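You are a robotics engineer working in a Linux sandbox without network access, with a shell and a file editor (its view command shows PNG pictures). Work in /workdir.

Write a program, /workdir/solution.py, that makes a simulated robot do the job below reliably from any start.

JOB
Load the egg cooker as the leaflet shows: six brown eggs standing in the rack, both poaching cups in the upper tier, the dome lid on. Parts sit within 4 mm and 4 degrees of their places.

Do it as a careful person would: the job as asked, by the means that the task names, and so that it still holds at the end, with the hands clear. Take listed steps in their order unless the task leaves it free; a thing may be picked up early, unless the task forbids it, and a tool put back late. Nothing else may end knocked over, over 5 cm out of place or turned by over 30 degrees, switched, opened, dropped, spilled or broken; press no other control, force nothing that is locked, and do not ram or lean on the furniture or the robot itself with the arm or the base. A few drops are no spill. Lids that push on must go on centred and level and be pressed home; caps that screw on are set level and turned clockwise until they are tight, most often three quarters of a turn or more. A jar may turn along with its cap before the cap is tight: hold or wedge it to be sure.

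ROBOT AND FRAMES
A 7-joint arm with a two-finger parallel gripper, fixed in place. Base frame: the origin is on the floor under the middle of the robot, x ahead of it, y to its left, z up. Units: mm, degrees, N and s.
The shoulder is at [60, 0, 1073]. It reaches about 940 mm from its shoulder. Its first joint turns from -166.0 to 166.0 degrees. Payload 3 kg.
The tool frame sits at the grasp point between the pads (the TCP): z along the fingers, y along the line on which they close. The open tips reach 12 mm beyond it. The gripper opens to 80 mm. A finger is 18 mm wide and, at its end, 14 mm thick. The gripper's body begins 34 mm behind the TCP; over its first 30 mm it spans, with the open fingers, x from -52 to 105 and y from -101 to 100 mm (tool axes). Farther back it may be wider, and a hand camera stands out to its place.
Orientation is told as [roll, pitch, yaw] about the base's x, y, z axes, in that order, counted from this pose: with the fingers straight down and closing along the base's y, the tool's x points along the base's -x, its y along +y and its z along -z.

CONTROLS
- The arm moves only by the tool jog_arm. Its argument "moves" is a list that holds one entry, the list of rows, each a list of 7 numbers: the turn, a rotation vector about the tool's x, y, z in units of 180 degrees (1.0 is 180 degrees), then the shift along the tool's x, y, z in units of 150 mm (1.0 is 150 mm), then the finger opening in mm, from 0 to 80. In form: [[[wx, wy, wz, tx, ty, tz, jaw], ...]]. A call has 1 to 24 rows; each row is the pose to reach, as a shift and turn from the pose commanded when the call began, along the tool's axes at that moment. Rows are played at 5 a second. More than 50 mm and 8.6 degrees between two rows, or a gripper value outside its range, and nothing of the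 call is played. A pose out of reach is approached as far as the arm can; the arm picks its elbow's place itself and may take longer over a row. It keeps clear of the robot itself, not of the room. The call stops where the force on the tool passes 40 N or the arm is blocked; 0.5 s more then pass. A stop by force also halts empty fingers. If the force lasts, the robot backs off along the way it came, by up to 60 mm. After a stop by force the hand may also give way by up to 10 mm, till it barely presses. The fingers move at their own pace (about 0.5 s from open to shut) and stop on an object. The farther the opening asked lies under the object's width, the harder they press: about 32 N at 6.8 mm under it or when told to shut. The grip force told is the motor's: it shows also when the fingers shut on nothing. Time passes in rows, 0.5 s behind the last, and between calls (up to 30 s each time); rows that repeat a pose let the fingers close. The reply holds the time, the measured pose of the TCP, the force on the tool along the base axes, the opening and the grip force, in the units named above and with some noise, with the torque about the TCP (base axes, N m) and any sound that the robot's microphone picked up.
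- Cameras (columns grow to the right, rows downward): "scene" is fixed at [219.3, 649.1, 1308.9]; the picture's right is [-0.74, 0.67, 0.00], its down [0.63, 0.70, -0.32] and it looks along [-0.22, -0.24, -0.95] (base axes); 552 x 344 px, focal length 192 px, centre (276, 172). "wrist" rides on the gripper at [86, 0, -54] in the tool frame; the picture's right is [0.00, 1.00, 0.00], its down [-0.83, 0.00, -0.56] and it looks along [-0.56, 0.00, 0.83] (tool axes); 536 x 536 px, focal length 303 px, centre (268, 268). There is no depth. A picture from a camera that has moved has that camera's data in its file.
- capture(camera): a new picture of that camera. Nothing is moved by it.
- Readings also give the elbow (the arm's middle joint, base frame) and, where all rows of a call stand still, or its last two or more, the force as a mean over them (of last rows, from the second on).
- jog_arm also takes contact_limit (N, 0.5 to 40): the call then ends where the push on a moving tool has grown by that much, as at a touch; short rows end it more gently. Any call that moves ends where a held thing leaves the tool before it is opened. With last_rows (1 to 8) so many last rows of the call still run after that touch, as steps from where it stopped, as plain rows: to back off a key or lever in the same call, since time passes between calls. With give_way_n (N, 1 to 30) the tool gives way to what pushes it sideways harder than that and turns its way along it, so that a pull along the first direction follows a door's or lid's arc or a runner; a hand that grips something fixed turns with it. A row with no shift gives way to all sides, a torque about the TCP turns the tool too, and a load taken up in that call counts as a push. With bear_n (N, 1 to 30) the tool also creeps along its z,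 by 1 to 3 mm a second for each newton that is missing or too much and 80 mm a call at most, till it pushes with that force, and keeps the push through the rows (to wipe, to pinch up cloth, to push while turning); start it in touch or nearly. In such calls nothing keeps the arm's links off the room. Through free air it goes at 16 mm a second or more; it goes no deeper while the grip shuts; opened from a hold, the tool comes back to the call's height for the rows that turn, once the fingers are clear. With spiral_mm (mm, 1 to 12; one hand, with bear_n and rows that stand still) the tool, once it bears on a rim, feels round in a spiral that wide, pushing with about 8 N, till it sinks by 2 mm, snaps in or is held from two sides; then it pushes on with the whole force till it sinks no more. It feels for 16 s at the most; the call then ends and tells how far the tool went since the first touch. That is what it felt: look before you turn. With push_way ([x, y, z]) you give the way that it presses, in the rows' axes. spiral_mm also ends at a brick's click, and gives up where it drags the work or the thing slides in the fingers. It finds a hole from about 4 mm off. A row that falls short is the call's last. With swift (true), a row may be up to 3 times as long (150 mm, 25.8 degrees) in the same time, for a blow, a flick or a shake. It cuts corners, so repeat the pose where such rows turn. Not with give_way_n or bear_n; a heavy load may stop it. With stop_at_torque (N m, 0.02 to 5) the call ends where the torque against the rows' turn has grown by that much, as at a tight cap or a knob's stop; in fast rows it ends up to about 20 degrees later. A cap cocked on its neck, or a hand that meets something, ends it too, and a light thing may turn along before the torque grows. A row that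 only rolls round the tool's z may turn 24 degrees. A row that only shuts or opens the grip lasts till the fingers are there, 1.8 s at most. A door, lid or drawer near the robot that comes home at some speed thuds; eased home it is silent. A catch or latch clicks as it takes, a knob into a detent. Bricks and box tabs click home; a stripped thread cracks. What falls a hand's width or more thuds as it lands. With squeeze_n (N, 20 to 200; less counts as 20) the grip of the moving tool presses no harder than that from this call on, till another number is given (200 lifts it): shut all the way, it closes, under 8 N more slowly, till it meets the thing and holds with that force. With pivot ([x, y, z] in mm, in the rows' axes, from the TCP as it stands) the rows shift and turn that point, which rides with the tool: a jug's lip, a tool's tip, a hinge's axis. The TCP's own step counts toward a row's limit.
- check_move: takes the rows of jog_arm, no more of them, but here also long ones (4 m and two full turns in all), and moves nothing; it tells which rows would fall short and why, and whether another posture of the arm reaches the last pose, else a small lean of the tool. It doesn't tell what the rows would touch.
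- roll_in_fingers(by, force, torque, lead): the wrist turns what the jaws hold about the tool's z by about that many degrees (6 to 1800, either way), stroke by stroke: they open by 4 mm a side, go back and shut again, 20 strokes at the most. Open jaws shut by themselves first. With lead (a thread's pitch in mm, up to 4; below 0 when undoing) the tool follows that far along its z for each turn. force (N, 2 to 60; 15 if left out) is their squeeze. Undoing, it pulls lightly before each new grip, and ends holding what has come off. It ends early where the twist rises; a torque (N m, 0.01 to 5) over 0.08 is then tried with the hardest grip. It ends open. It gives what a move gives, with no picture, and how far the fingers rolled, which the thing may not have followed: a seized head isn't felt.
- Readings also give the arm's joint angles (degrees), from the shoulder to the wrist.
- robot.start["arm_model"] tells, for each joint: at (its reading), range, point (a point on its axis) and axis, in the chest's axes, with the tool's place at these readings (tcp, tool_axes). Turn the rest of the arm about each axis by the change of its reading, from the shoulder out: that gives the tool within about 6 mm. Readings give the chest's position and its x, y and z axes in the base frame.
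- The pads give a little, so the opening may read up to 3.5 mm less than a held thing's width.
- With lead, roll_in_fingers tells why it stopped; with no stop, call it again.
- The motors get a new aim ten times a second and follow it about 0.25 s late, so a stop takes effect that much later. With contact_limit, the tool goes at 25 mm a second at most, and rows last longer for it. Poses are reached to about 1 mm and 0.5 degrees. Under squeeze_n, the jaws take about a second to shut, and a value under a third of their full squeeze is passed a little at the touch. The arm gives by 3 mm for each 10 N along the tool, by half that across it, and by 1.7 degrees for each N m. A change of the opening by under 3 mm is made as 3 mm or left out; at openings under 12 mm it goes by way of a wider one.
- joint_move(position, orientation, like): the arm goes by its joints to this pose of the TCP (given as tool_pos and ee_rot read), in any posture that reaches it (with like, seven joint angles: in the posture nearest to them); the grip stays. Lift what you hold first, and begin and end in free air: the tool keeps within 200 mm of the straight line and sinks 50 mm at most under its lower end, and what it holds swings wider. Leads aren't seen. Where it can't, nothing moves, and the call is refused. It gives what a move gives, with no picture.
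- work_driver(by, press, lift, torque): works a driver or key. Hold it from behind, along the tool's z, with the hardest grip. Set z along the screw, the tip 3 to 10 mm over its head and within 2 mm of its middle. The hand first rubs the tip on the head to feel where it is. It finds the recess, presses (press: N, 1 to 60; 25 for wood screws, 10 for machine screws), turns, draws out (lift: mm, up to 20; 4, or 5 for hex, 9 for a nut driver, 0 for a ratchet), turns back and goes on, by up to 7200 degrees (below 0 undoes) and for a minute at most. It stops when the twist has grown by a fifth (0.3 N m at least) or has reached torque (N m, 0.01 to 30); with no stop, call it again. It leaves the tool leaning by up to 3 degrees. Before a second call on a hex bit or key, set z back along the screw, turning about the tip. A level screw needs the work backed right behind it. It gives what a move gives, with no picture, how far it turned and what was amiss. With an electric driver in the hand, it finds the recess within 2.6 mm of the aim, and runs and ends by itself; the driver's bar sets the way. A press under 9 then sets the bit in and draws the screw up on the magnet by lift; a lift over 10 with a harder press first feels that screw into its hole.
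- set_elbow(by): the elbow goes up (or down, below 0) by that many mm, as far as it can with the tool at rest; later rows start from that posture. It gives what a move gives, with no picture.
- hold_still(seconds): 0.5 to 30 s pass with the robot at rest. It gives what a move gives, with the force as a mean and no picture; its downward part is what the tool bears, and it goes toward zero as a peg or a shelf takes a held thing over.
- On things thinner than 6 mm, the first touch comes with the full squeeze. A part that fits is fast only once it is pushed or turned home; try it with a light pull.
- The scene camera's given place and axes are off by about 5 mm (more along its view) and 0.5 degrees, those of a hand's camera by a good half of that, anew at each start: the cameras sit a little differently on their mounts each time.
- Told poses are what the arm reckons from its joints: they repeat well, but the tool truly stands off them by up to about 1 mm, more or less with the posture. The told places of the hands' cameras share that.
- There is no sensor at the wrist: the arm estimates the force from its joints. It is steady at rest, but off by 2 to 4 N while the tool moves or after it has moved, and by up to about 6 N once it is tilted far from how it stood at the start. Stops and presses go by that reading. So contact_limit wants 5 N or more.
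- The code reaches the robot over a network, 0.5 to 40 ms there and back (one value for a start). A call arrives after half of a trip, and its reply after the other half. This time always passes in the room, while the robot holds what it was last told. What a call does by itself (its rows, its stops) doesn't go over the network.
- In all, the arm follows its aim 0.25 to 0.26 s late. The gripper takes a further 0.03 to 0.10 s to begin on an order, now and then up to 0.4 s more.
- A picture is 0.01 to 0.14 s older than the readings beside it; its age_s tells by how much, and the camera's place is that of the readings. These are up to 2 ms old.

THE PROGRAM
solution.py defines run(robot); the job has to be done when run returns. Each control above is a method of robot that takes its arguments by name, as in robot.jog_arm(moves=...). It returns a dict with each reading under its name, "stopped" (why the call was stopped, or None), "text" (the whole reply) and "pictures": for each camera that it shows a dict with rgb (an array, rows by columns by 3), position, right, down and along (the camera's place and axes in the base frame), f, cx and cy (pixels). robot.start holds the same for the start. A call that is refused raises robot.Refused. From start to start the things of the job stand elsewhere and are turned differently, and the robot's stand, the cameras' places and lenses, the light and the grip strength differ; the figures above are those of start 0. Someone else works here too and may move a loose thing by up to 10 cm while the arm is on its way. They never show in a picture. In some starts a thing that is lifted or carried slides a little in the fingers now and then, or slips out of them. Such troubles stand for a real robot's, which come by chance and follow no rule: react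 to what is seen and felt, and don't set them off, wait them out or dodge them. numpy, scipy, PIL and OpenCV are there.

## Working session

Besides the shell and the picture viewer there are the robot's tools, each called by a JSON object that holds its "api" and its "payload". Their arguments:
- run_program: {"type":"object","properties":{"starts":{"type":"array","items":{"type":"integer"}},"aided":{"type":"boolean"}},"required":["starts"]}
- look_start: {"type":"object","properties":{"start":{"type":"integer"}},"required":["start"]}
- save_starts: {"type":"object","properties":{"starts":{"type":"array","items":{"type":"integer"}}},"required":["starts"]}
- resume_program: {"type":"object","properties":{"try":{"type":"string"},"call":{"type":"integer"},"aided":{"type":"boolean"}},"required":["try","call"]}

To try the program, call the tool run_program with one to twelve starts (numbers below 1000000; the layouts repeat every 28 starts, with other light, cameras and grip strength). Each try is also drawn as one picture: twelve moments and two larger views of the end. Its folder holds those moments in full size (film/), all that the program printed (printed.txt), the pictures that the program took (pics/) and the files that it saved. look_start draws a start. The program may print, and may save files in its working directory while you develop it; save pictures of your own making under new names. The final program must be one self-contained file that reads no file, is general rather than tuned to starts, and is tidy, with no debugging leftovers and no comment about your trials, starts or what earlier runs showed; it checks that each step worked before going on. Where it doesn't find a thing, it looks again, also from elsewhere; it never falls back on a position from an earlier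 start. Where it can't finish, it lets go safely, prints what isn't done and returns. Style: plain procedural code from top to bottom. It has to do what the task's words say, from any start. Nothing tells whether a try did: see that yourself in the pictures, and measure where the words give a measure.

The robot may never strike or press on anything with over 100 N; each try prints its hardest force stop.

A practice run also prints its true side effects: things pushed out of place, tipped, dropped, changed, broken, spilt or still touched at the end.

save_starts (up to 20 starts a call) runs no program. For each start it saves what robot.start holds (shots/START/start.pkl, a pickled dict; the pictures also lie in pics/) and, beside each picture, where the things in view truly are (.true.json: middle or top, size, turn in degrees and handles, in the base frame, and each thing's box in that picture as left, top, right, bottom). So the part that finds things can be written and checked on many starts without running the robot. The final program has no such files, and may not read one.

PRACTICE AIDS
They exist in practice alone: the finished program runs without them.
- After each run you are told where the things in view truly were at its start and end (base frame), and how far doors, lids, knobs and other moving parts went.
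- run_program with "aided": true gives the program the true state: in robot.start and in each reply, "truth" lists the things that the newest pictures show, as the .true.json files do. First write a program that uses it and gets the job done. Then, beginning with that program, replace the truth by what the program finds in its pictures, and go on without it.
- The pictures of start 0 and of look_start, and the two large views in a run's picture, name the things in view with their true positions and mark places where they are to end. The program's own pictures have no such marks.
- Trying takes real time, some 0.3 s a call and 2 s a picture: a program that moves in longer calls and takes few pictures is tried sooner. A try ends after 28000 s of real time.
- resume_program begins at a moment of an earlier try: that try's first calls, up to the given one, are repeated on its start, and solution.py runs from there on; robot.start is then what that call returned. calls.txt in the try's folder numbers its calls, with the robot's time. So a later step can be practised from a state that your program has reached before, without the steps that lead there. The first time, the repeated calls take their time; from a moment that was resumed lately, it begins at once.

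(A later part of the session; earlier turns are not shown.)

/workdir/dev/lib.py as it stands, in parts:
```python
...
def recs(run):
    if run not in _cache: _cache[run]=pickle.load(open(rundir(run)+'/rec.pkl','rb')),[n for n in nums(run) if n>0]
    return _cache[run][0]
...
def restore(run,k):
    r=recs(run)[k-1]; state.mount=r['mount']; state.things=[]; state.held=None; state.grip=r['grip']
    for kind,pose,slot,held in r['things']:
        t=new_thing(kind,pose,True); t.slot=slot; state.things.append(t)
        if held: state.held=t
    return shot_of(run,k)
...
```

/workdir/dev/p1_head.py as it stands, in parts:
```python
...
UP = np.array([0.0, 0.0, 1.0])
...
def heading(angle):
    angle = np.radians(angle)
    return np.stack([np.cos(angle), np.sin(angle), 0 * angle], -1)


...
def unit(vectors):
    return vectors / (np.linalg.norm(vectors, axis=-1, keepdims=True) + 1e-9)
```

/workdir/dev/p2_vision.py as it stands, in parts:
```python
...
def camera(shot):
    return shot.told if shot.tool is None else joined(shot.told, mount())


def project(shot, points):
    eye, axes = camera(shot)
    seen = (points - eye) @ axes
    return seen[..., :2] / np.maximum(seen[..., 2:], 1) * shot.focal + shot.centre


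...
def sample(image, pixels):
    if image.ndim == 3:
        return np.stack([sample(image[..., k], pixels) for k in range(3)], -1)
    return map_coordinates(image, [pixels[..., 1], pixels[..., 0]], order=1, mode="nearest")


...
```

```bash
cd /workdir; cat dev/p5_job.py; cat dev/tail.py; cat dev/exp_drop.py
```

```text
# ---------------------------------------------------------------- looking round

def find_base():
    """Find the cooker's base in the first pictures, or else by looking round, and look at it."""
    pictures = state.robot.start["pictures"]
    shots = [make_shot(pictures["scene"]),
             make_shot(pictures["wrist"], tool_pose(), state.reading["finger_gap"])]
    home = state.aim[0]
    state.table = home[2] - 200
    for swing, spin in ((0, 180), (-20, 180), (-20, 90), (0, 0), (-45, 180), (15, 180)):
        pose, share = max((spot_base(shot) for shot in shots), key=lambda result: result[1])
        if share > SURE["base"]:
            state.table = pose[0][2]
            shot = look_at(pose[0], 400, hand_axes(azimuth(pose[0]), 34, 180))
            pose, share = spot_base(shot)
            if share > SURE["base"]:
                state.things.append(new_thing("base", pose, known=True))
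                state.table = pose[0][2]
                return shot
        point = state.shoulder + yawed(swing) @ (home - state.shoulder)
        shots = [look_from((point, hand_axes(azimuth(point), 34, spin)))]
    raise Stuck("the cooker's base was not found")


def calibrate(far):
    """Fit the mount of the hand's camera and the base's place to views from all round."""
    base = the("base")
    for _ in range(3):
        over = base.pose[0] + 135 * UP
        shots = [look_from((over, hand_axes(azimuth(over), lean, spin)))
                 for lean, spin in ((30, 180), (0, 180), (0, 90), (0, 0), (0, -90))]
        slack = (10, 10, 10, 0.01, 0.01, 0.01)
        rough, _ = fit(base, [far] + shots, slack, 25, calibrate=True)
        pose, share = fit(base, [far] + shots, slack, 25, rough, calibrate=True)
        if share > SURE["base"]:
            base.pose, state.table = pose, pose[0][2]
            return
        state.mount = np.zeros(6)
        far = look_at(base.pose[0], 400, hand_axes(azimuth(base.pose[0]), 34, 180))
        base.pose = spot_base(far)[0] or base.pose
    raise Stuck("the views of the base don't agree")


def resting_height(kind):
    """About the height of a part's origin while it waits on a board, an egg in its holder."""
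    return state.table + (43 if kind == "egg" else 8)


def survey(kinds):
    """Look over the table on both sides of the cooker till all loose parts of these kinds show."""
    base = the("base").pose[0]
    found = {kind: [] for kind in kinds}
    for swing, lean, spin in ((20, 34, 180), (-24, 34, 180), (0, 34, 180), (20, 10, 90), (-24, 10, 90),
                              (-24, 0, -90), (20, 0, -90), (0, 0, 0), (0, 0, 180)):
        point = at_height(state.shoulder + yawed(swing) @ (base - state.shoulder), state.table + 290)
        shot = look_from((point - 30 * heading(azimuth(point)), hand_axes(azimuth(point), lean, spin)))
        middle = ground_point(shot, shot.centre - (0, 40), state.table)
        for kind in kinds:
            placed = [thing.pose for thing in seated(kind)]
            for pose in find(kind, shot, at_height(middle, resting_height(kind)), 300):
                if all(apart(pose[0], other[0]) > 30 for other in found[kind] + placed):
                    found[kind].append(pose)
        kinds = [kind for kind in kinds if len(found[kind] + seated(kind)) < COUNT[kind]]
        if not kinds:
            break
    for kind, poses in found.items():
        noted = note_places(kind, poses)
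        state.things = [t for t in state.things if t.kind != kind or t.slot is not None
                        or any(t is other for other in noted)]


def hunt(thing):
    """Look from three sides for a part that has fallen or is missing; True if it was found."""
    centre = at_height(thing.pose[0], state.table + 60)
    state.jaw = 80
    shots = [look_at(centre, 330, hand_axes(azimuth(centre), lean, spin))
             for lean, spin in ((34, 180), (10, 90), (0, 0))]
    pose, share = spot_fallen(thing, shots)
    if share > SURE[thing.kind]:
        thing.pose = pose
    return share > SURE[thing.kind]


def shift_cooker(part, point, yaw):
    """Give a part of the cooker a new place and yaw; the rest of it goes along."""
    spin = wrapped(yaw - yaw_of(part.pose[1]), REPEAT.get(part.kind, 360))
    shift = joined((at_height(point, 0), yawed(spin)), (-at_height(part.pose[0], 0), UPRIGHT))
    for thing in state.things:
        if thing.kind == "base" or thing.slot is not None:
            thing.pose = joined(shift, thing.pose)


def still_there(kind, shot):
    """Measure the base or a part that sits in it; False if it doesn't show where it was."""
    thing = the(kind)
    pose, share = fit(thing, [shot], (3, 3, 0.02, 0.01, 0.01, 1), 6)
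    if share > SURE[kind]:
        thing.pose = pose
    return share > SURE[kind]


def read_lamp():
    """Take the base's yaw from the lamp on its wall; the rack and the tier are lined up with it."""
    point = the("base").pose[0]
    front = azimuth(point) + 180
    sides = [front + swing for swing in (0, 45, -45, 90, -90)]
    for _ in range(6):
        side = sides.pop(0)
        shot = look_at(point + 30 * UP, 250, hand_axes(side + 180, 25, 0))
        if fit(the("base"), [shot], (0.5, 0.5, 0.02, 0.01, 0.01, 1), 3)[1] < SURE["base"] - 0.2:
            return False
        lamp = lamp_bearing(shot, point)
        if lamp is not None and (abs(wrapped(lamp - side)) < 12 or abs(wrapped(lamp - front)) > 90):
            shift_cooker(the("base"), point, lamp + 90)
            return True
        sides.insert(0 if lamp is not None else len(sides), front if lamp is None else lamp)
    return False


def find_cooker_again():
    """Find the cooker's place and yaw after it was moved; once the tier is on, that is what shows."""
    part = (seated("tier") or [the("base")])[0]
    centre = part.pose[0]
    for lean, spin in ((34, 180), (10, 90), (0, 0), (34, 180)):
        shot = look_at(centre, 420, hand_axes(azimuth(centre), lean, spin))
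        for point, axes in candidates(part.kind, shot, centre, 160, 3):
            shift_cooker(part, point, yaw_of(axes if part.kind == "tier" else part.pose[1]))
            if still_there(part.kind, shot):
                shots = [look_at(point + 60 * UP, 260, hand_axes(azimuth(point), 34, 180)),
                         look_at(point + 60 * UP, 260, hand_axes(azimuth(point), 0, 0))]
                pose, share = fit(part, shots, (5, 5, 0.02, 0.01, 0.01, 2), 8)
                shift_cooker(part, pose[0], yaw_of(pose[1]))
                if share > SURE[part.kind] and (part.kind == "tier" or read_lamp()):
                    return
    raise Stuck("the cooker was not found again")


# ---------------------------------------------------------------- choosing grips

def seat(kind, slot):
    support, offset, height = SEATS[kind]
    point, yaw = the(support).pose[0], yaw_of(the(support).pose[1])
    return point + offset * heading(yaw + slot) + height * UP, yawed(yaw)


def misfit(thing):
    """How far a thing is from its seat: mm and degrees."""
    point, axes = seat(thing.kind, thing.slot)
    angle = np.linalg.norm(tilt_of(thing.pose[1]))
    if thing.kind in REPEAT:
        angle = np.hypot(angle, wrapped(yaw_of(thing.pose[1]) - yaw_of(axes), REPEAT[thing.kind]))
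    return np.linalg.norm(thing.pose[0] - point), angle


def crowding(tool, opening, near):
    """A cost that grows quickly as the hand in this pose comes close to the rings."""
    points = tool[0] + hand_points(opening) @ tool[1].T
    radius = np.linalg.norm(points[:, None, :2] - near[:, :2], axis=-1)
    aside = np.maximum(radius - near[:, 4], near[:, 3] - radius)
    room = np.maximum(aside, points[:, None, 2] - near[:, 2]).min(1)
    room = np.minimum(room, points[:, 2] - state.table)
    return np.exp(-np.maximum(room, -15) / 2.5).sum()


def best_tool(options, thing, opening):
    """The index of the reachable pose that keeps clearest of other things and suits the arm."""
    near, costs = rings(thing), []
    for tool in options:
        lean, spin = lean_and_spin(tool)
        size = np.linalg.norm(lean)
        awkward = abs(wrapped(bearing(lean) + 90 - azimuth(tool[0]))) * size / 34 + size * 3
        cost = crowding(tool, opening, near) + 0.02 * awkward + 0.001 * abs(spin - 45)
        costs.append(cost if reachable(tool) and reachable(raised(tool, 50)) else np.inf)
    if min(costs) == np.inf:
        raise Stuck(f"the arm can't reach there with the {thing.kind}")
    return int(np.argmin(costs))


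def opening_for(thing):
    grip = GRIPS[thing.kind]
    return grip.narrow if apart(thing.pose[0], the("base").pose[0]) < 90 else grip.wide


def grip_point(thing, slot):
    """An egg that goes between two others is held higher, to keep the fingers over the rim."""
    height = GRIPS[thing.kind].height
    if thing.kind == "egg":
        height += 4.5 * ({(slot - 60) % 360, (slot + 60) % 360} <= {t.slot for t in seated("egg")})
    return thing.pose[0] + height * thing.pose[1][:, 2]


def grasp_pose(thing, slot, hold):
    tilt = tilt_of(thing.pose[1])
    return grip_point(thing, slot), turn(tilt) @ hand_axes(*hold, 180)


def choose_hold(thing, slot):
    """The bearing and the lean of the hand with which to take a thing."""
    holds = [(outward, lean) for lean in GRIPS[thing.kind].leans for outward in range(0, 360, 5)]
    options = [grasp_pose(thing, slot, hold) for hold in holds]
    return holds[best_tool(options, thing, opening_for(thing))]


# ---------------------------------------------------------------- taking and putting

def pick_out(thing, shot):
    """Bring a thing's pose up to date from one picture; False if it doesn't show there."""
    if thing.slot is not None or np.linalg.norm(tilt_of(thing.pose[1])) > 5:
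        pose, share = fit(thing, [shot], (3, 3, 2, 3, 3, 3), 10)
        if share > SURE[thing.kind]:
            thing.pose = pose
        return True
    noted = note_places(thing.kind, find(thing.kind, shot, thing.pose[0], 140))
    return any(thing is other for other in noted)


def study(thing, slot):
    """Measure a thing from several sides and stay over it. Returns the hold, or None if it's gone."""
    for _ in range(3):
        state.jaw = opening_for(thing)
        point, axes = grasp_pose(thing, slot, choose_hold(thing, slot))
        spin = lean_and_spin((point, axes))[1]
        sides = [(point + 100 * UP, axes @ yawed(90 if spin > 45 else -90))]
        if thing.kind == "egg" and thing.slot is not None:  # its lean is hard to see
            sides = [(point + 55 * UP, hand_axes(azimuth(point), 0, other))
                     for other in ((-90, 0, 90, 180) if spin > 45 else (180, 90, 0, -90))]
        shots = [look_from(pose) for pose in sides]
        if not pick_out(thing, shots[0]):
            return None
        if apart(thing.pose[0], point) > 40:
            continue
        hold = choose_hold(thing, slot)
        shots.append(look_from(raised(grasp_pose(thing, slot, hold), 50)))
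        starts = [raised(thing.pose, height) for height in (0, -7, 7)]
        pose, share = best_fit(thing, shots, starts, (8, 8, 8, 4, 4, 5), 12)
        if share > SURE[thing.kind]:
            thing.pose = pose
            return hold
    return None


def take(thing, slot, hold):
    grip, grasp = GRIPS[thing.kind], grasp_pose(thing, slot, hold)
    if lower(grasp, 0, 8) > 3:
        raise Slipped
    set_fingers(0, squeeze_n=grip.squeeze)
    if abs(state.reading["finger_gap"] - grip.width) > 4:
        raise Slipped
    state.held, state.taken_at, state.gap = thing, tool_pose(), state.reading["finger_gap"]
    point, axes = joined(inverse(tool_pose()), thing.pose)
    off_centre = joined(inverse(tool_pose()), (grip_point(thing, slot), UPRIGHT))[0][1]
    state.grip = point - (0, off_centre, 0), axes
    thing.slot = None
    rise(40)


def check_grip(shot):
    """Measure how the part sits in the fingers; it may have slid or swung between the pads."""
    thing, tool = state.held, shot.tool
    swings, slack = (0, 7, -7, 14, -14), (3, 3, 3, 3, 3, 3)
    if thing.kind == "egg":  # its outline hardly changes with a swing
        swings, slack = (0,), (1.2, 0.5, 2, 1, 0.5, 1)
    starts = [joined(tool, joined((np.zeros(3), turn((0, swing, 0))), state.grip)) for swing in swings]
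    starts = [raised(pose, -drop) for drop in (0, 5, 10, 15) for pose in starts]
    pose, share = best_fit(thing, [shot], starts, slack, 12, yawed(bearing(tool[1][:, 1]) - 90))
    if share > SURE[thing.kind] and difference(pose, starts[0]) > GRIPS[thing.kind].doubt:
        state.grip = joined(inverse(tool), pose)


def let_go(opening):
    state.held = None
    set_fingers(opening)
    rise(50)


def slid_far():
    """A part that has slid to the fingers' tips lets them close a little further."""
    return state.reading["finger_gap"] < state.gap - 1.8


def put(thing, slot):
    """Set the held part on its seat and let go. If that can't be done, put the part back."""
    grip, support = GRIPS[thing.kind], SEATS[thing.kind][0]

    def tool_for(angle):
        point, axes = seat(thing.kind, slot)
        return joined((point, axes @ yawed(angle)), inverse(state.grip))

    angles = range(0, 360, REPEAT.get(thing.kind, 3))
    angle = angles[best_tool([tool_for(a) for a in angles], thing, grip.narrow)]
    point, axes = raised(tool_for(angle), grip.outlook[1])
    back = heading(bearing(axes[:, 1]) - 90)
    seen = slid_far() or any(still_there(support, look_from((point + distance * back, axes)))
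                             for distance in grip.outlook[0] + np.array([0, -40, 40]))
    for _ in range(4):
        if not seen or slid_far():
            break
        goal = tool_for(angle)
        shot = look_from(raised(goal, grip.hover))
        check_grip(shot)
        still_there(support, shot)
        if difference(goal, tool_for(angle)) < 3 and lower(tool_for(angle), 7, 6) < 3:
            follow([raised(state.aim, -grip.press)] * 3)
            thing.pose, thing.slot = joined(tool_pose(), state.grip), slot
            let_go(grip.narrow)
            return True
    put_back()
    find_cooker_again()
    return False


def put_back():
    """Set the held part down where it was taken."""
    travel(raised(state.taken_at, 40))
    lower(state.taken_at, 7, 6)
    let_go(opening_for(state.held))


def install(kind, slot):
    """Bring a part of this kind to its seat, and see that it sits there."""
    thing, puts = next((t for t in seated(kind) if t.slot == slot), None), 0
    for _ in range(12):
        if thing is None:
            if not loose(kind):
                survey([kind])
            if not loose(kind):
                raise Stuck(f"no {kind} was found")
            thing = min(loose(kind), key=lambda t: apart(t.pose[0], the("base").pose[0]))
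        hold = study(thing, slot)
        if hold is None:
            thing.slot = None
            if not hunt(thing):
                thing = None
                survey([kind])
            continue
        if thing.slot is not None and max(misfit(thing)) < min(2.1 + 0.2 * puts, 3.4):
            return
        opening = opening_for(thing)
        try:
            take(thing, slot, hold)
            puts += put(thing, slot)
        except Slipped:
            thing.slot, thing.pose = None, (at_height(state.aim[0], thing.pose[0][2]), UPRIGHT)
            let_go(opening)
            if not hunt(thing):
                thing = None
                survey([kind])
    raise Stuck(f"the {kind} could not be seated")


def centre_rack():
    """Slide the loaded rack back to its place by its post."""
    rack, state.jaw = the("rack"), 22
    options = [(rack.pose[0] + 42 * UP, hand_axes(outward, 0, 180)) for outward in range(0, 360, 10)]
    grasp = options[best_tool(options, rack, state.jaw)]
    travel(raised(grasp, 50))
    if lower(grasp, 0, 8) < 3:
        set_fingers(0, squeeze_n=GRIPS["rack"].squeeze)
        point, axes = seat("rack", 0)
        spin = yawed(wrapped(yaw_of(axes) - yaw_of(rack.pose[1]), REPEAT["rack"]))
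        goal = at_height(point, grasp[0][2] + 1), spin @ grasp[1]
        follow(line(state.aim, goal, 1) + [goal, goal])
    let_go(22)


def inspect(kind):
    """Measure the seated parts of a kind once more, from all round, and set right those that are off."""
    for _ in range(4):
        state.jaw = 80
        over = raised(seat(kind, 0), 65)[0]
        over = at_height(the("base").pose[0], over[2])
        shots = [look_from((over, hand_axes(azimuth(over), 0, spin))) for spin in range(-100, 200, 59)]
        off = []
        for thing in [the(SEATS[kind][0])] + seated(kind):
            thing.pose, _ = fit(thing, shots, (3, 3, 2, 4, 4, 3), 8)
            if thing.kind == kind and max(misfit(thing)) > 2.6:
                off.append(thing.slot)
        if kind == "egg" and max(misfit(the("rack"))) > 2:
            centre_rack()
        elif not off:
            return
        for slot in off:
            install(kind, slot)


def run(robot):
    state.robot, state.reading, state.jaw = robot, robot.start, 80
    state.aim, state.mount, state.things, state.held = tool_pose(), np.zeros(6), [], None
    state.shoulder = np.add(robot.start["chest position"], robot.start["arm_model"]["point"][1])
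    to_do = list(COUNT)
    try:
        calibrate(find_base())
        survey(to_do)
        if not read_lamp():
            find_cooker_again()
        for kind, count in COUNT.items():
            for slot in range(0, 360, 360 // count):
                install(kind, slot)
            if count > 1:
                inspect(kind)
            to_do.remove(kind)
        print("The egg cooker is loaded.")
    except (Stuck, robot.Refused) as trouble:
        print(f"Stopped: {trouble}. Not done: {', '.join(to_do)}.")
        if state.held:
            put_back()
    rise(80)


# ================= development logging
import pickle as _pk, traceback as _tb, time as _time
_L = SimpleNamespace(truth=[], f=None, n=0, rec=[], last={}, was=None)
_NAME = {"base": "base", "rack": "rack", "egg": "brown", "tier": "tier", "cup": "cup", "lid": "lid"}
_MID = {"base": 30, "rack": 25.5, "egg": 0, "tier": 53.5, "cup": 14.5, "lid": 41}
def _log(*a):
    print("%6.1f #%d" % (state.reading["time_s"], _L.n), *a, file=_L.f, flush=True)
def _f(p): return "[%.1f %.1f %.1f] yaw %.1f tilt(%.1f %.1f)" % (*p[0], yaw_of(p[1]), *np.degrees(np.arcsin(p[1][:2, 2])))
def _vs(kind, pose):
    mid = pose[0] + _MID[kind] * pose[1][:, 2]
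    c = [t for t in _L.truth if _NAME[kind] in t["name"] and "leaflet" not in t["name"]]
    if not c: return _f(pose)
    t = min(c, key=lambda t: np.linalg.norm(mid - t["centre"]))
    return _f(pose) + " ERR (%.1f %.1f %.1f) yaw %s truetilt %s" % (*(mid - t["centre"]), "%.1f" % wrapped(yaw_of(pose[1]) - t["yaw"], REPEAT.get(kind, 360)) if kind in ("rack", "tier", "base") else "-", t["tilt"])
class _R:
    def __init__(s, r): s.r = r; s.start = r.start; s.Refused = r.Refused
    def capture(s, **k):
        r = s.r.capture(**k); _L.n += 1
        t = r.get("truth", []); _L.truth = t["things"] if isinstance(t, dict) else t
        _L.rec.append(dict(n=_L.n, tool=tool_pose(), gap=state.reading["finger_gap"], truth=_L.truth, mount=state.mount.copy(),
             things=[(t.kind, t.pose, t.slot, t is state.held) for t in state.things], grip=getattr(state, "grip", None)))
        for x in _L.truth:
            old = _L.last.setdefault(x["name"], [])
            d = min([np.linalg.norm(np.subtract(y, x["centre"])) for y in old] + [1e4])
            if d > 3:
                old.append(x["centre"])
                if 1e4 > d > 6 and _L.n > 1 and len(old) > (6 if "brown" in x["name"] else 2 if "cup" in x["name"] else 1) and apart(x["centre"], state.aim[0]) > 12 and x["centre"][2] < 805: _log("MOVED?", x["name"], x["centre"], x["yaw"], x["tilt"], round(d))
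        return r
    def jog_arm(s, **k):
        r = s.r.jog_arm(**k)
        t = r.get("truth", []); _L.now = t["things"] if isinstance(t, dict) else t
        if r["stopped"] and "as much as was asked" not in r["stopped"]: _log("STOP", r["stopped"][:110], r["tool_pos"], r["finger_gap"], r["wrist_force"])
        if state.held and abs(r["finger_gap"] - getattr(_L, "gap", 0)) > 0.9 and _L.was is state.held: _log("GAP", state.held.kind, _L.gap, "->", r["finger_gap"], "from", state.aim[0].round(), "to", r["tool_pos"], "taken", state.taken_at[0].round())
        _L.gap, _L.was = r["finger_gap"], state.held
        if "sound" in r["text"].lower() or "heard" in r["text"].lower(): _log("SOUND", [l for l in r["text"].split("\n") if "sound" in l.lower() or "heard" in l.lower()])
        return r
    def __getattr__(s, n): return getattr(s.r, n)
def _wrap(name, after):
    old = globals()[name]
    def new(*a, **k):
        try: r = old(*a, **k)
        except Slipped: 
            _log("SLIPPED in", name, state.reading["tool_pos"], state.reading["finger_gap"]); raise
        after(r, *a, **k); return r
    globals()[name] = new
def _bf(r, *a, **k): _L.share = r[1]
_wrap("best_fit", _bf)
_wrap("survey", lambda r, kinds: _log("survey", kinds, [(t.kind, t.pose[0].round().tolist()) for t in state.things if t.kind in kinds]))
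_wrap("calibrate", lambda r, *a: _log("calib", state.mount.round(2), _vs("base", the("base").pose)))
_wrap("read_lamp", lambda r: _log("lamp", r, _vs("base", the("base").pose), "share %.2f" % _L.fshare))
_wrap("study", lambda r, t, s: _log("study", t.kind, s, r, _vs(t.kind, t.pose), "share %.2f" % getattr(_L, "share", 0), "" if t.slot is None else "MISFIT %.1f %.1f" % misfit(t)))
_wrap("check_grip", lambda r, shot: _log("  grip", state.held.kind, state.grip[0].round(1), _vs(state.held.kind, joined(shot.tool, state.grip)), "share %.2f" % _L.share, "gap", state.reading["finger_gap"]))
def _ft(r, *a, **k): _L.fshare = r[1]
_wrap("fit", _ft)
_wrap("still_there", lambda r, kind, shot: _log("  support", kind, r, _vs(kind, the(kind).pose), "share %.2f" % _L.fshare))
_wrap("put_back", lambda r: _log("PUTBACK"))
_wrap("find_cooker_again", lambda r: _log("REFOUND", _vs("base", the("base").pose)))
_wrap("lower", lambda r, goal, beyond, force: _log("  lower %.1f" % r, (tool_pose()[0] - goal[0]).round(1), state.reading["wrist_force"], "spin %.0f" % lean_and_spin(goal)[1]))
_wrap("inspect", lambda r, kind: [_log("inspect", t.kind, t.slot, _vs(t.kind, t.pose), "MISFIT %.1f %.1f" % misfit(t)) for t in [the(SEATS[kind][0])] + seated(kind)])
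_wrap("centre_rack", lambda r: _log("CENTRE RACK"))
_wrap("hunt", lambda r, t: _log("HUNT", t.kind, r, _vs(t.kind, t.pose), "share %.2f" % _L.hshare, [(x["centre"], x["tilt"]) for x in _L.truth if _NAME[t.kind] in x["name"] and "leaflet" not in x["name"]]))
def _sf(r, *a): _L.hshare = r[1]
_wrap("spot_fallen", _sf)
_wrap("take", lambda r, *a: None)
_wrap("put", lambda r, *a: None)
_run = run
def run(robot):
    _L.f = open("log.txt", "w"); t0 = _time.process_time()
    try: _run(_R(robot))
    except Exception: print(_tb.format_exc()[-700:])
    _log("end cpu %.0f" % (_time.process_time() - t0))
    _pk.dump(_L.rec, open("rec.pkl", "wb"))

# ================= practice: let parts fall on purpose
_D = SimpleNamespace(rng=None, rows=0, at=None, left=dict(DROPS))
_jog = _R.jog_arm
def _jog_drop(s, **k):
    if _D.rng is None: _D.rng = np.random.default_rng(int(s.start["pictures"]["scene"]["rgb"].astype(int).sum()))
    if not state.held: _D.at = None; return _jog(s, **k)
    if _D.at is None:
        _D.rows = 0; _D.at = int(_D.rng.integers(*ROWS)) if _D.left.get(state.held.kind, 0) > 0 else 10**6
    rows = k["moves"][0]
    if _D.rows + len(rows) <= _D.at:
        _D.rows += len(rows); return _jog(s, **k)
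    n = _D.at - _D.rows; wide = GRIPS[state.held.kind].width + 12
    cut = rows[:n + 3]; cut = cut + [cut[-1]] * (n + 4 - len(cut))
    r = dict(_jog(s, moves=[[row[:6] + [wide if i >= n else row[6]] for i, row in enumerate(cut)]]))
    _log("DROP", state.held.kind, "row", _D.at, r["tool_pos"]); _D.left[state.held.kind] -= 1
    r["finger_gap"], r["stopped"] = 0.0, "dropped"; _D.at = None
    return r
_R.jog_arm = _jog_drop
if NO_EGGS:
    del COUNT["egg"]
```

```bash
cd /workdir; cat dev/lib.py; ls; ls -d runs/* 2>/dev/null | tail -20; cat dev/sum.sh
```

```text
import glob, json, re, ast, os, pickle, time
for f in sorted(glob.glob('/workdir/dev/p[1-9]_*.py')): exec(compile(open(f).read(),f,'exec'))
np.set_printoptions(suppress=True,linewidth=170)
state.mount=np.zeros(6); state.things=[]; state.held=None
def rundir(run): return glob.glob(f'/workdir/runs/{run}*')[0]
def toolpose(d):
    R=np.array([d['right'],d['down'],d['along']]).T@CAMERA_AXES.T; return np.array(d['position'])-R@CAMERA_PLACE,R
def loadf(f,gap=80):
    d=json.load(open(f[:-4]+'.json')); d['rgb']=cv2.imread(f)[:,:,::-1].copy()
    s=make_shot(d,toolpose(d),gap) if 'wrist' in f else make_shot(d); s.raw=d['rgb']; s.n=os.path.basename(f)[:3]; return s
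def load(run,n,gap=80,cam='wrist'): return loadf(f'{rundir(run)}/pics/{n:03d}_{cam}.png',gap)
def nums(run): return sorted(int(os.path.basename(f).split('_')[0]) for f in glob.glob(rundir(run)+'/pics/*_wrist.png'))
def P(x,y,z,a=0): return np.array([x,y,z],float),yawed(a)
def fmt(r):
    p,s=r if np.ndim(r[1])==0 else (r,0)
    if p is None: return 'None'
    t=p[1][:,2]
    return '[%.1f %.1f %.1f] yaw %.1f tilt (%.1f %.1f) share %.2f'%(*p[0],yaw_of(p[1]),np.degrees(np.arcsin(t[0])),np.degrees(np.arcsin(t[1])),s)
def draw(shot,items,sc=1.5):
    im=cv2.resize(shot.raw[:,:,::-1],None,fx=sc,fy=sc,interpolation=cv2.INTER_CUBIC)
    cl=cv2.resize(shot.clear,im.shape[1::-1]); im[cv2.Canny(cl*255,10,20)>0]=(255,0,255)
    for th,pose in items:
        if isinstance(th,str): th=new_thing(th,pose)
        m=match_edges(th,pose,shot,2); pts,_=outline(th.kind,pose,camera(shot)[0]); w=pose[0]+pts@pose[1].T; h=hidden(th,shot,w)
        for u,hh in zip(project(shot,w),h): cv2.circle(im,tuple(int(x) for x in np.clip((u+.5)*sc,-9,3000)),1,(255,80,0) if hh else (0,0,255),-1)
        u=project(shot,pose[0]+m.points@pose[1].T); ok=np.abs(((u-m.edges)*m.across).sum(1))<1
        for q in u[ok]: cv2.circle(im,tuple(int(x) for x in (q+.5)*sc),1,(0,255,0),-1)
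    cv2.putText(im,str(shot.n),(5,18),0,.6,(0,255,255),2)
    return im
def sheet(ims,cols,out='/workdir/dev/m.png'):
    h=max(i.shape[0] for i in ims);w=max(i.shape[1] for i in ims)
    ims=[cv2.copyMakeBorder(i,0,h-i.shape[0],0,w-i.shape[1],0) for i in ims]
    while len(ims)%cols: ims.append(np.zeros_like(ims[0]))
    cv2.imwrite(out,np.vstack([np.hstack(ims[i:i+cols]) for i in range(0,len(ims),cols)]))

_cache={}
def recs(run):
    if run not in _cache: _cache[run]=pickle.load(open(rundir(run)+'/rec.pkl','rb')),[n for n in nums(run) if n>0]
    return _cache[run][0]
def shot_of(run,k):
    r=recs(run)[k-1]; f=f'{rundir(run)}/pics/{_cache[run][1][k-1]:03d}_wrist.png'
    d=json.load(open(f[:-4]+'.json')); d['rgb']=cv2.imread(f)[:,:,::-1].copy()
    state.mount=r['mount']; s=make_shot(d,r['tool'],r['gap']); s.raw=d['rgb']; s.n=k; s.truth=r['truth']; s.gap=r['gap']; return s
def restore(run,k):
    r=recs(run)[k-1]; state.mount=r['mount']; state.things=[]; state.held=None; state.grip=r['grip']
    for kind,pose,slot,held in r['things']:
        t=new_thing(kind,pose,True); t.slot=slot; state.things.append(t)
        if held: state.held=t
    return shot_of(run,k)
def nearest(kind,p): return min((t for t in state.things if t.kind==kind),key=lambda t:apart(t.pose[0],p))
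def true_of(shot,name,p): return min((t for t in shot.truth if name in t['name']),key=lambda t:apart(t['centre'],p))
dev
pics
runs
shots
solution.py
start0
runs/017_start16
runs/017_start9
runs/018_start11
runs/018_start12
runs/018_start17
runs/018_start18
runs/018_start19
runs/018_start20
runs/018_start21
runs/018_start22
runs/018_start23
runs/018_start24
runs/018_start25
runs/018_start26
runs/019_start27
runs/019_start28
runs/019_start29
runs/019_start30
runs/019_start31
runs/019_start32
#!/bin/bash
# events and the last egg check of each run
for d in /workdir/runs/$1_*; do echo "== $(basename $d) eggchecks $(grep -c "study egg.*MISFIT" $d/log.txt) $(grep -E "inspect (egg|rack)" $d/log.txt | tail -7 | sed -e 's/.*truetilt \([0-9]*\) MISFIT \([0-9.]*\) \([0-9.]*\)/\1(\2,\3)/' | tr '\n' ' ') $(tail -1 $d/printed.txt)"; grep -E "HUNT|DROP|GAP|STOP|SLIP|MOVED|PUTBACK|REFOUND|None|SOUND|CENTRE|lamp False" $d/log.txt | cut -c1-200; done
```

```bash
cd /workdir; export OMP_NUM_THREADS=1 OPENBLAS_NUM_THREADS=1; cat > dev/t_col.py <<'E'
exec(open('/workdir/dev/lib.py').read())
import collections
res=collections.defaultdict(list)
for d in sorted(glob.glob('/workdir/runs/01[89]_*')):
    run=os.path.basename(d)
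    for k,r in enumerate(recs(run),1):
        cups=[t for t in r['things'] if t[0]=='cup' and not t[3]]
        tc=[t for t in r['truth'] if 'cup' in t['name'] and t['tilt']<3]
        if not tc: continue
        if not (k<14 or k>len(recs(run))-30): continue
        s=restore(run,k)
        for t in tc:
            p=np.array(t['centre'])-14.5*UP
            u=project(s,p+24*UP+30*heading(np.arange(0,360,30)))
            if sample(s.clear,u).min()<0.5: continue
            if any(x[0]=='lid' and (x[3] or x[2] is not None) for x in r['things']): continue
            el=np.degrees(np.arcsin(unit(camera(s)[0]-p)[2]))
            for rad in (10,18,22,25):
                rgb=np.median(sample(s.rgb,project(s,p+24*UP+rad*heading(np.arange(0,360,20)))),0)+5
                res[rad].append((rgb[1]**2/rgb[0]/rgb[2],rgb[0]/rgb[2],el,run,k))
for rad,v in res.items():
    v.sort(); print(rad,len(v),[(round(a,2),round(b,2),round(c),d[-2:],e) for a,b,c,d,e in v[:8]], 'min r/b %.2f'%min(x[1] for x in v))
E
python dev/t_col.py
```

```text
10 414 [(np.float32(0.96), np.float32(1.28), 20, '12', 6), (np.float32(0.99), np.float32(1.2), 21, '18', 6), (np.float32(0.99), np.float32(1.41), 20, '30', 6), (np.float32(1.0), np.float32(1.0), 21, '19', 6), (np.float32(1.0), np.float32(1.0), 21, '29', 6), (np.float32(1.02), np.float32(1.06), 21, '31', 6), (np.float32(1.03), np.float32(1.05), 21, '23', 6), (np.float32(1.03), np.float32(1.13), 20, '21', 6)] min r/b 0.56
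18 414 [(np.float32(0.95), np.float32(1.28), 20, '12', 6), (np.float32(0.99), np.float32(1.2), 21, '18', 6), (np.float32(1.0), np.float32(1.0), 21, '19', 6), (np.float32(1.0), np.float32(1.52), 20, '30', 6), (np.float32(1.0), np.float32(1.0), 21, '29', 6), (np.float32(1.02), np.float32(1.05), 21, '31', 6), (np.float32(1.03), np.float32(1.05), 21, '23', 6), (np.float32(1.03), np.float32(1.04), 21, '23', 6)] min r/b 0.58
22 414 [(np.float32(0.96), np.float32(1.28), 20, '12', 6), (np.float32(0.99), np.float32(1.21), 21, '18', 6), (np.float32(1.0), np.float32(1.0), 21, '19', 6), (np.float32(1.0), np.float32(1.0), 21, '29', 6), (np.float32(1.01), np.float32(1.08), 21, '31', 6), (np.float32(1.03), np.float32(1.06), 21, '26', 6), (np.float32(1.03), np.float32(1.05), 21, '23', 6), (np.float32(1.03), np.float32(1.05), 21, '23', 6)] min r/b 0.61
25 414 [(np.float32(0.96), np.float32(1.26), 20, '12', 6), (np.float32(1.0), np.float32(1.21), 21, '18', 6), (np.float32(1.0), np.float32(1.0), 21, '29', 6), (np.float32(1.0), np.float32(1.0), 21, '19', 6), (np.float32(1.01), np.float32(1.4), 20, '11', 6), (np.float32(1.03), np.float32(1.16), 20, '21', 6), (np.float32(1.03), np.float32(1.05), 21, '23', 6), (np.float32(1.03), np.float32(1.06), 21, '31', 6)] min r/b 1.00
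```

```bash
cd /workdir; export OMP_NUM_THREADS=1 OPENBLAS_NUM_THREADS=1; sed -i 's/            for rad in (10,18,22,25):/            if el<42: continue\n            for rad in (10,18,22,25):/; s/(round(a,2),round(b,2),round(c),d\[-2:\],e)/"%.2f %.2f %d %s %d"%(a,b,c,d,e)/' dev/t_col.py; python dev/t_col.py
```

```text
10 360 ['1.08 1.11 79 019_start27 89', '1.08 1.14 74 019_start27 97', '1.08 1.09 71 019_start27 90', '1.09 1.10 79 019_start27 96', '1.09 1.10 71 019_start27 97', '1.11 1.29 48 019_start27 88', '1.11 1.29 51 019_start27 95', '1.12 1.14 75 019_start27 90'] min r/b 0.56
18 360 ['1.08 1.17 74 019_start27 97', '1.09 1.11 71 019_start27 97', '1.09 1.10 71 019_start27 90', '1.10 1.12 79 019_start27 89', '1.11 1.17 75 019_start27 90', '1.11 1.10 79 019_start27 96', '1.11 1.27 81 019_start27 93', '1.11 1.30 80 019_start27 93'] min r/b 0.58
22 360 ['1.09 1.11 71 019_start27 90', '1.10 1.24 75 019_start27 90', '1.11 1.12 79 019_start27 89', '1.11 1.12 79 019_start27 96', '1.11 1.11 71 019_start27 97', '1.11 1.27 81 019_start27 93', '1.12 1.29 51 019_start27 95', '1.12 1.26 81 019_start27 86'] min r/b 0.61
25 360 ['1.08 1.14 71 019_start27 97', '1.09 1.13 71 019_start27 90', '1.10 1.25 75 019_start27 90', '1.12 1.39 56 019_start27 94', '1.12 1.13 79 019_start27 96', '1.12 1.37 51 019_start27 95', '1.13 1.15 79 019_start27 89', '1.13 1.25 60 019_start27 96'] min r/b 1.13
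```

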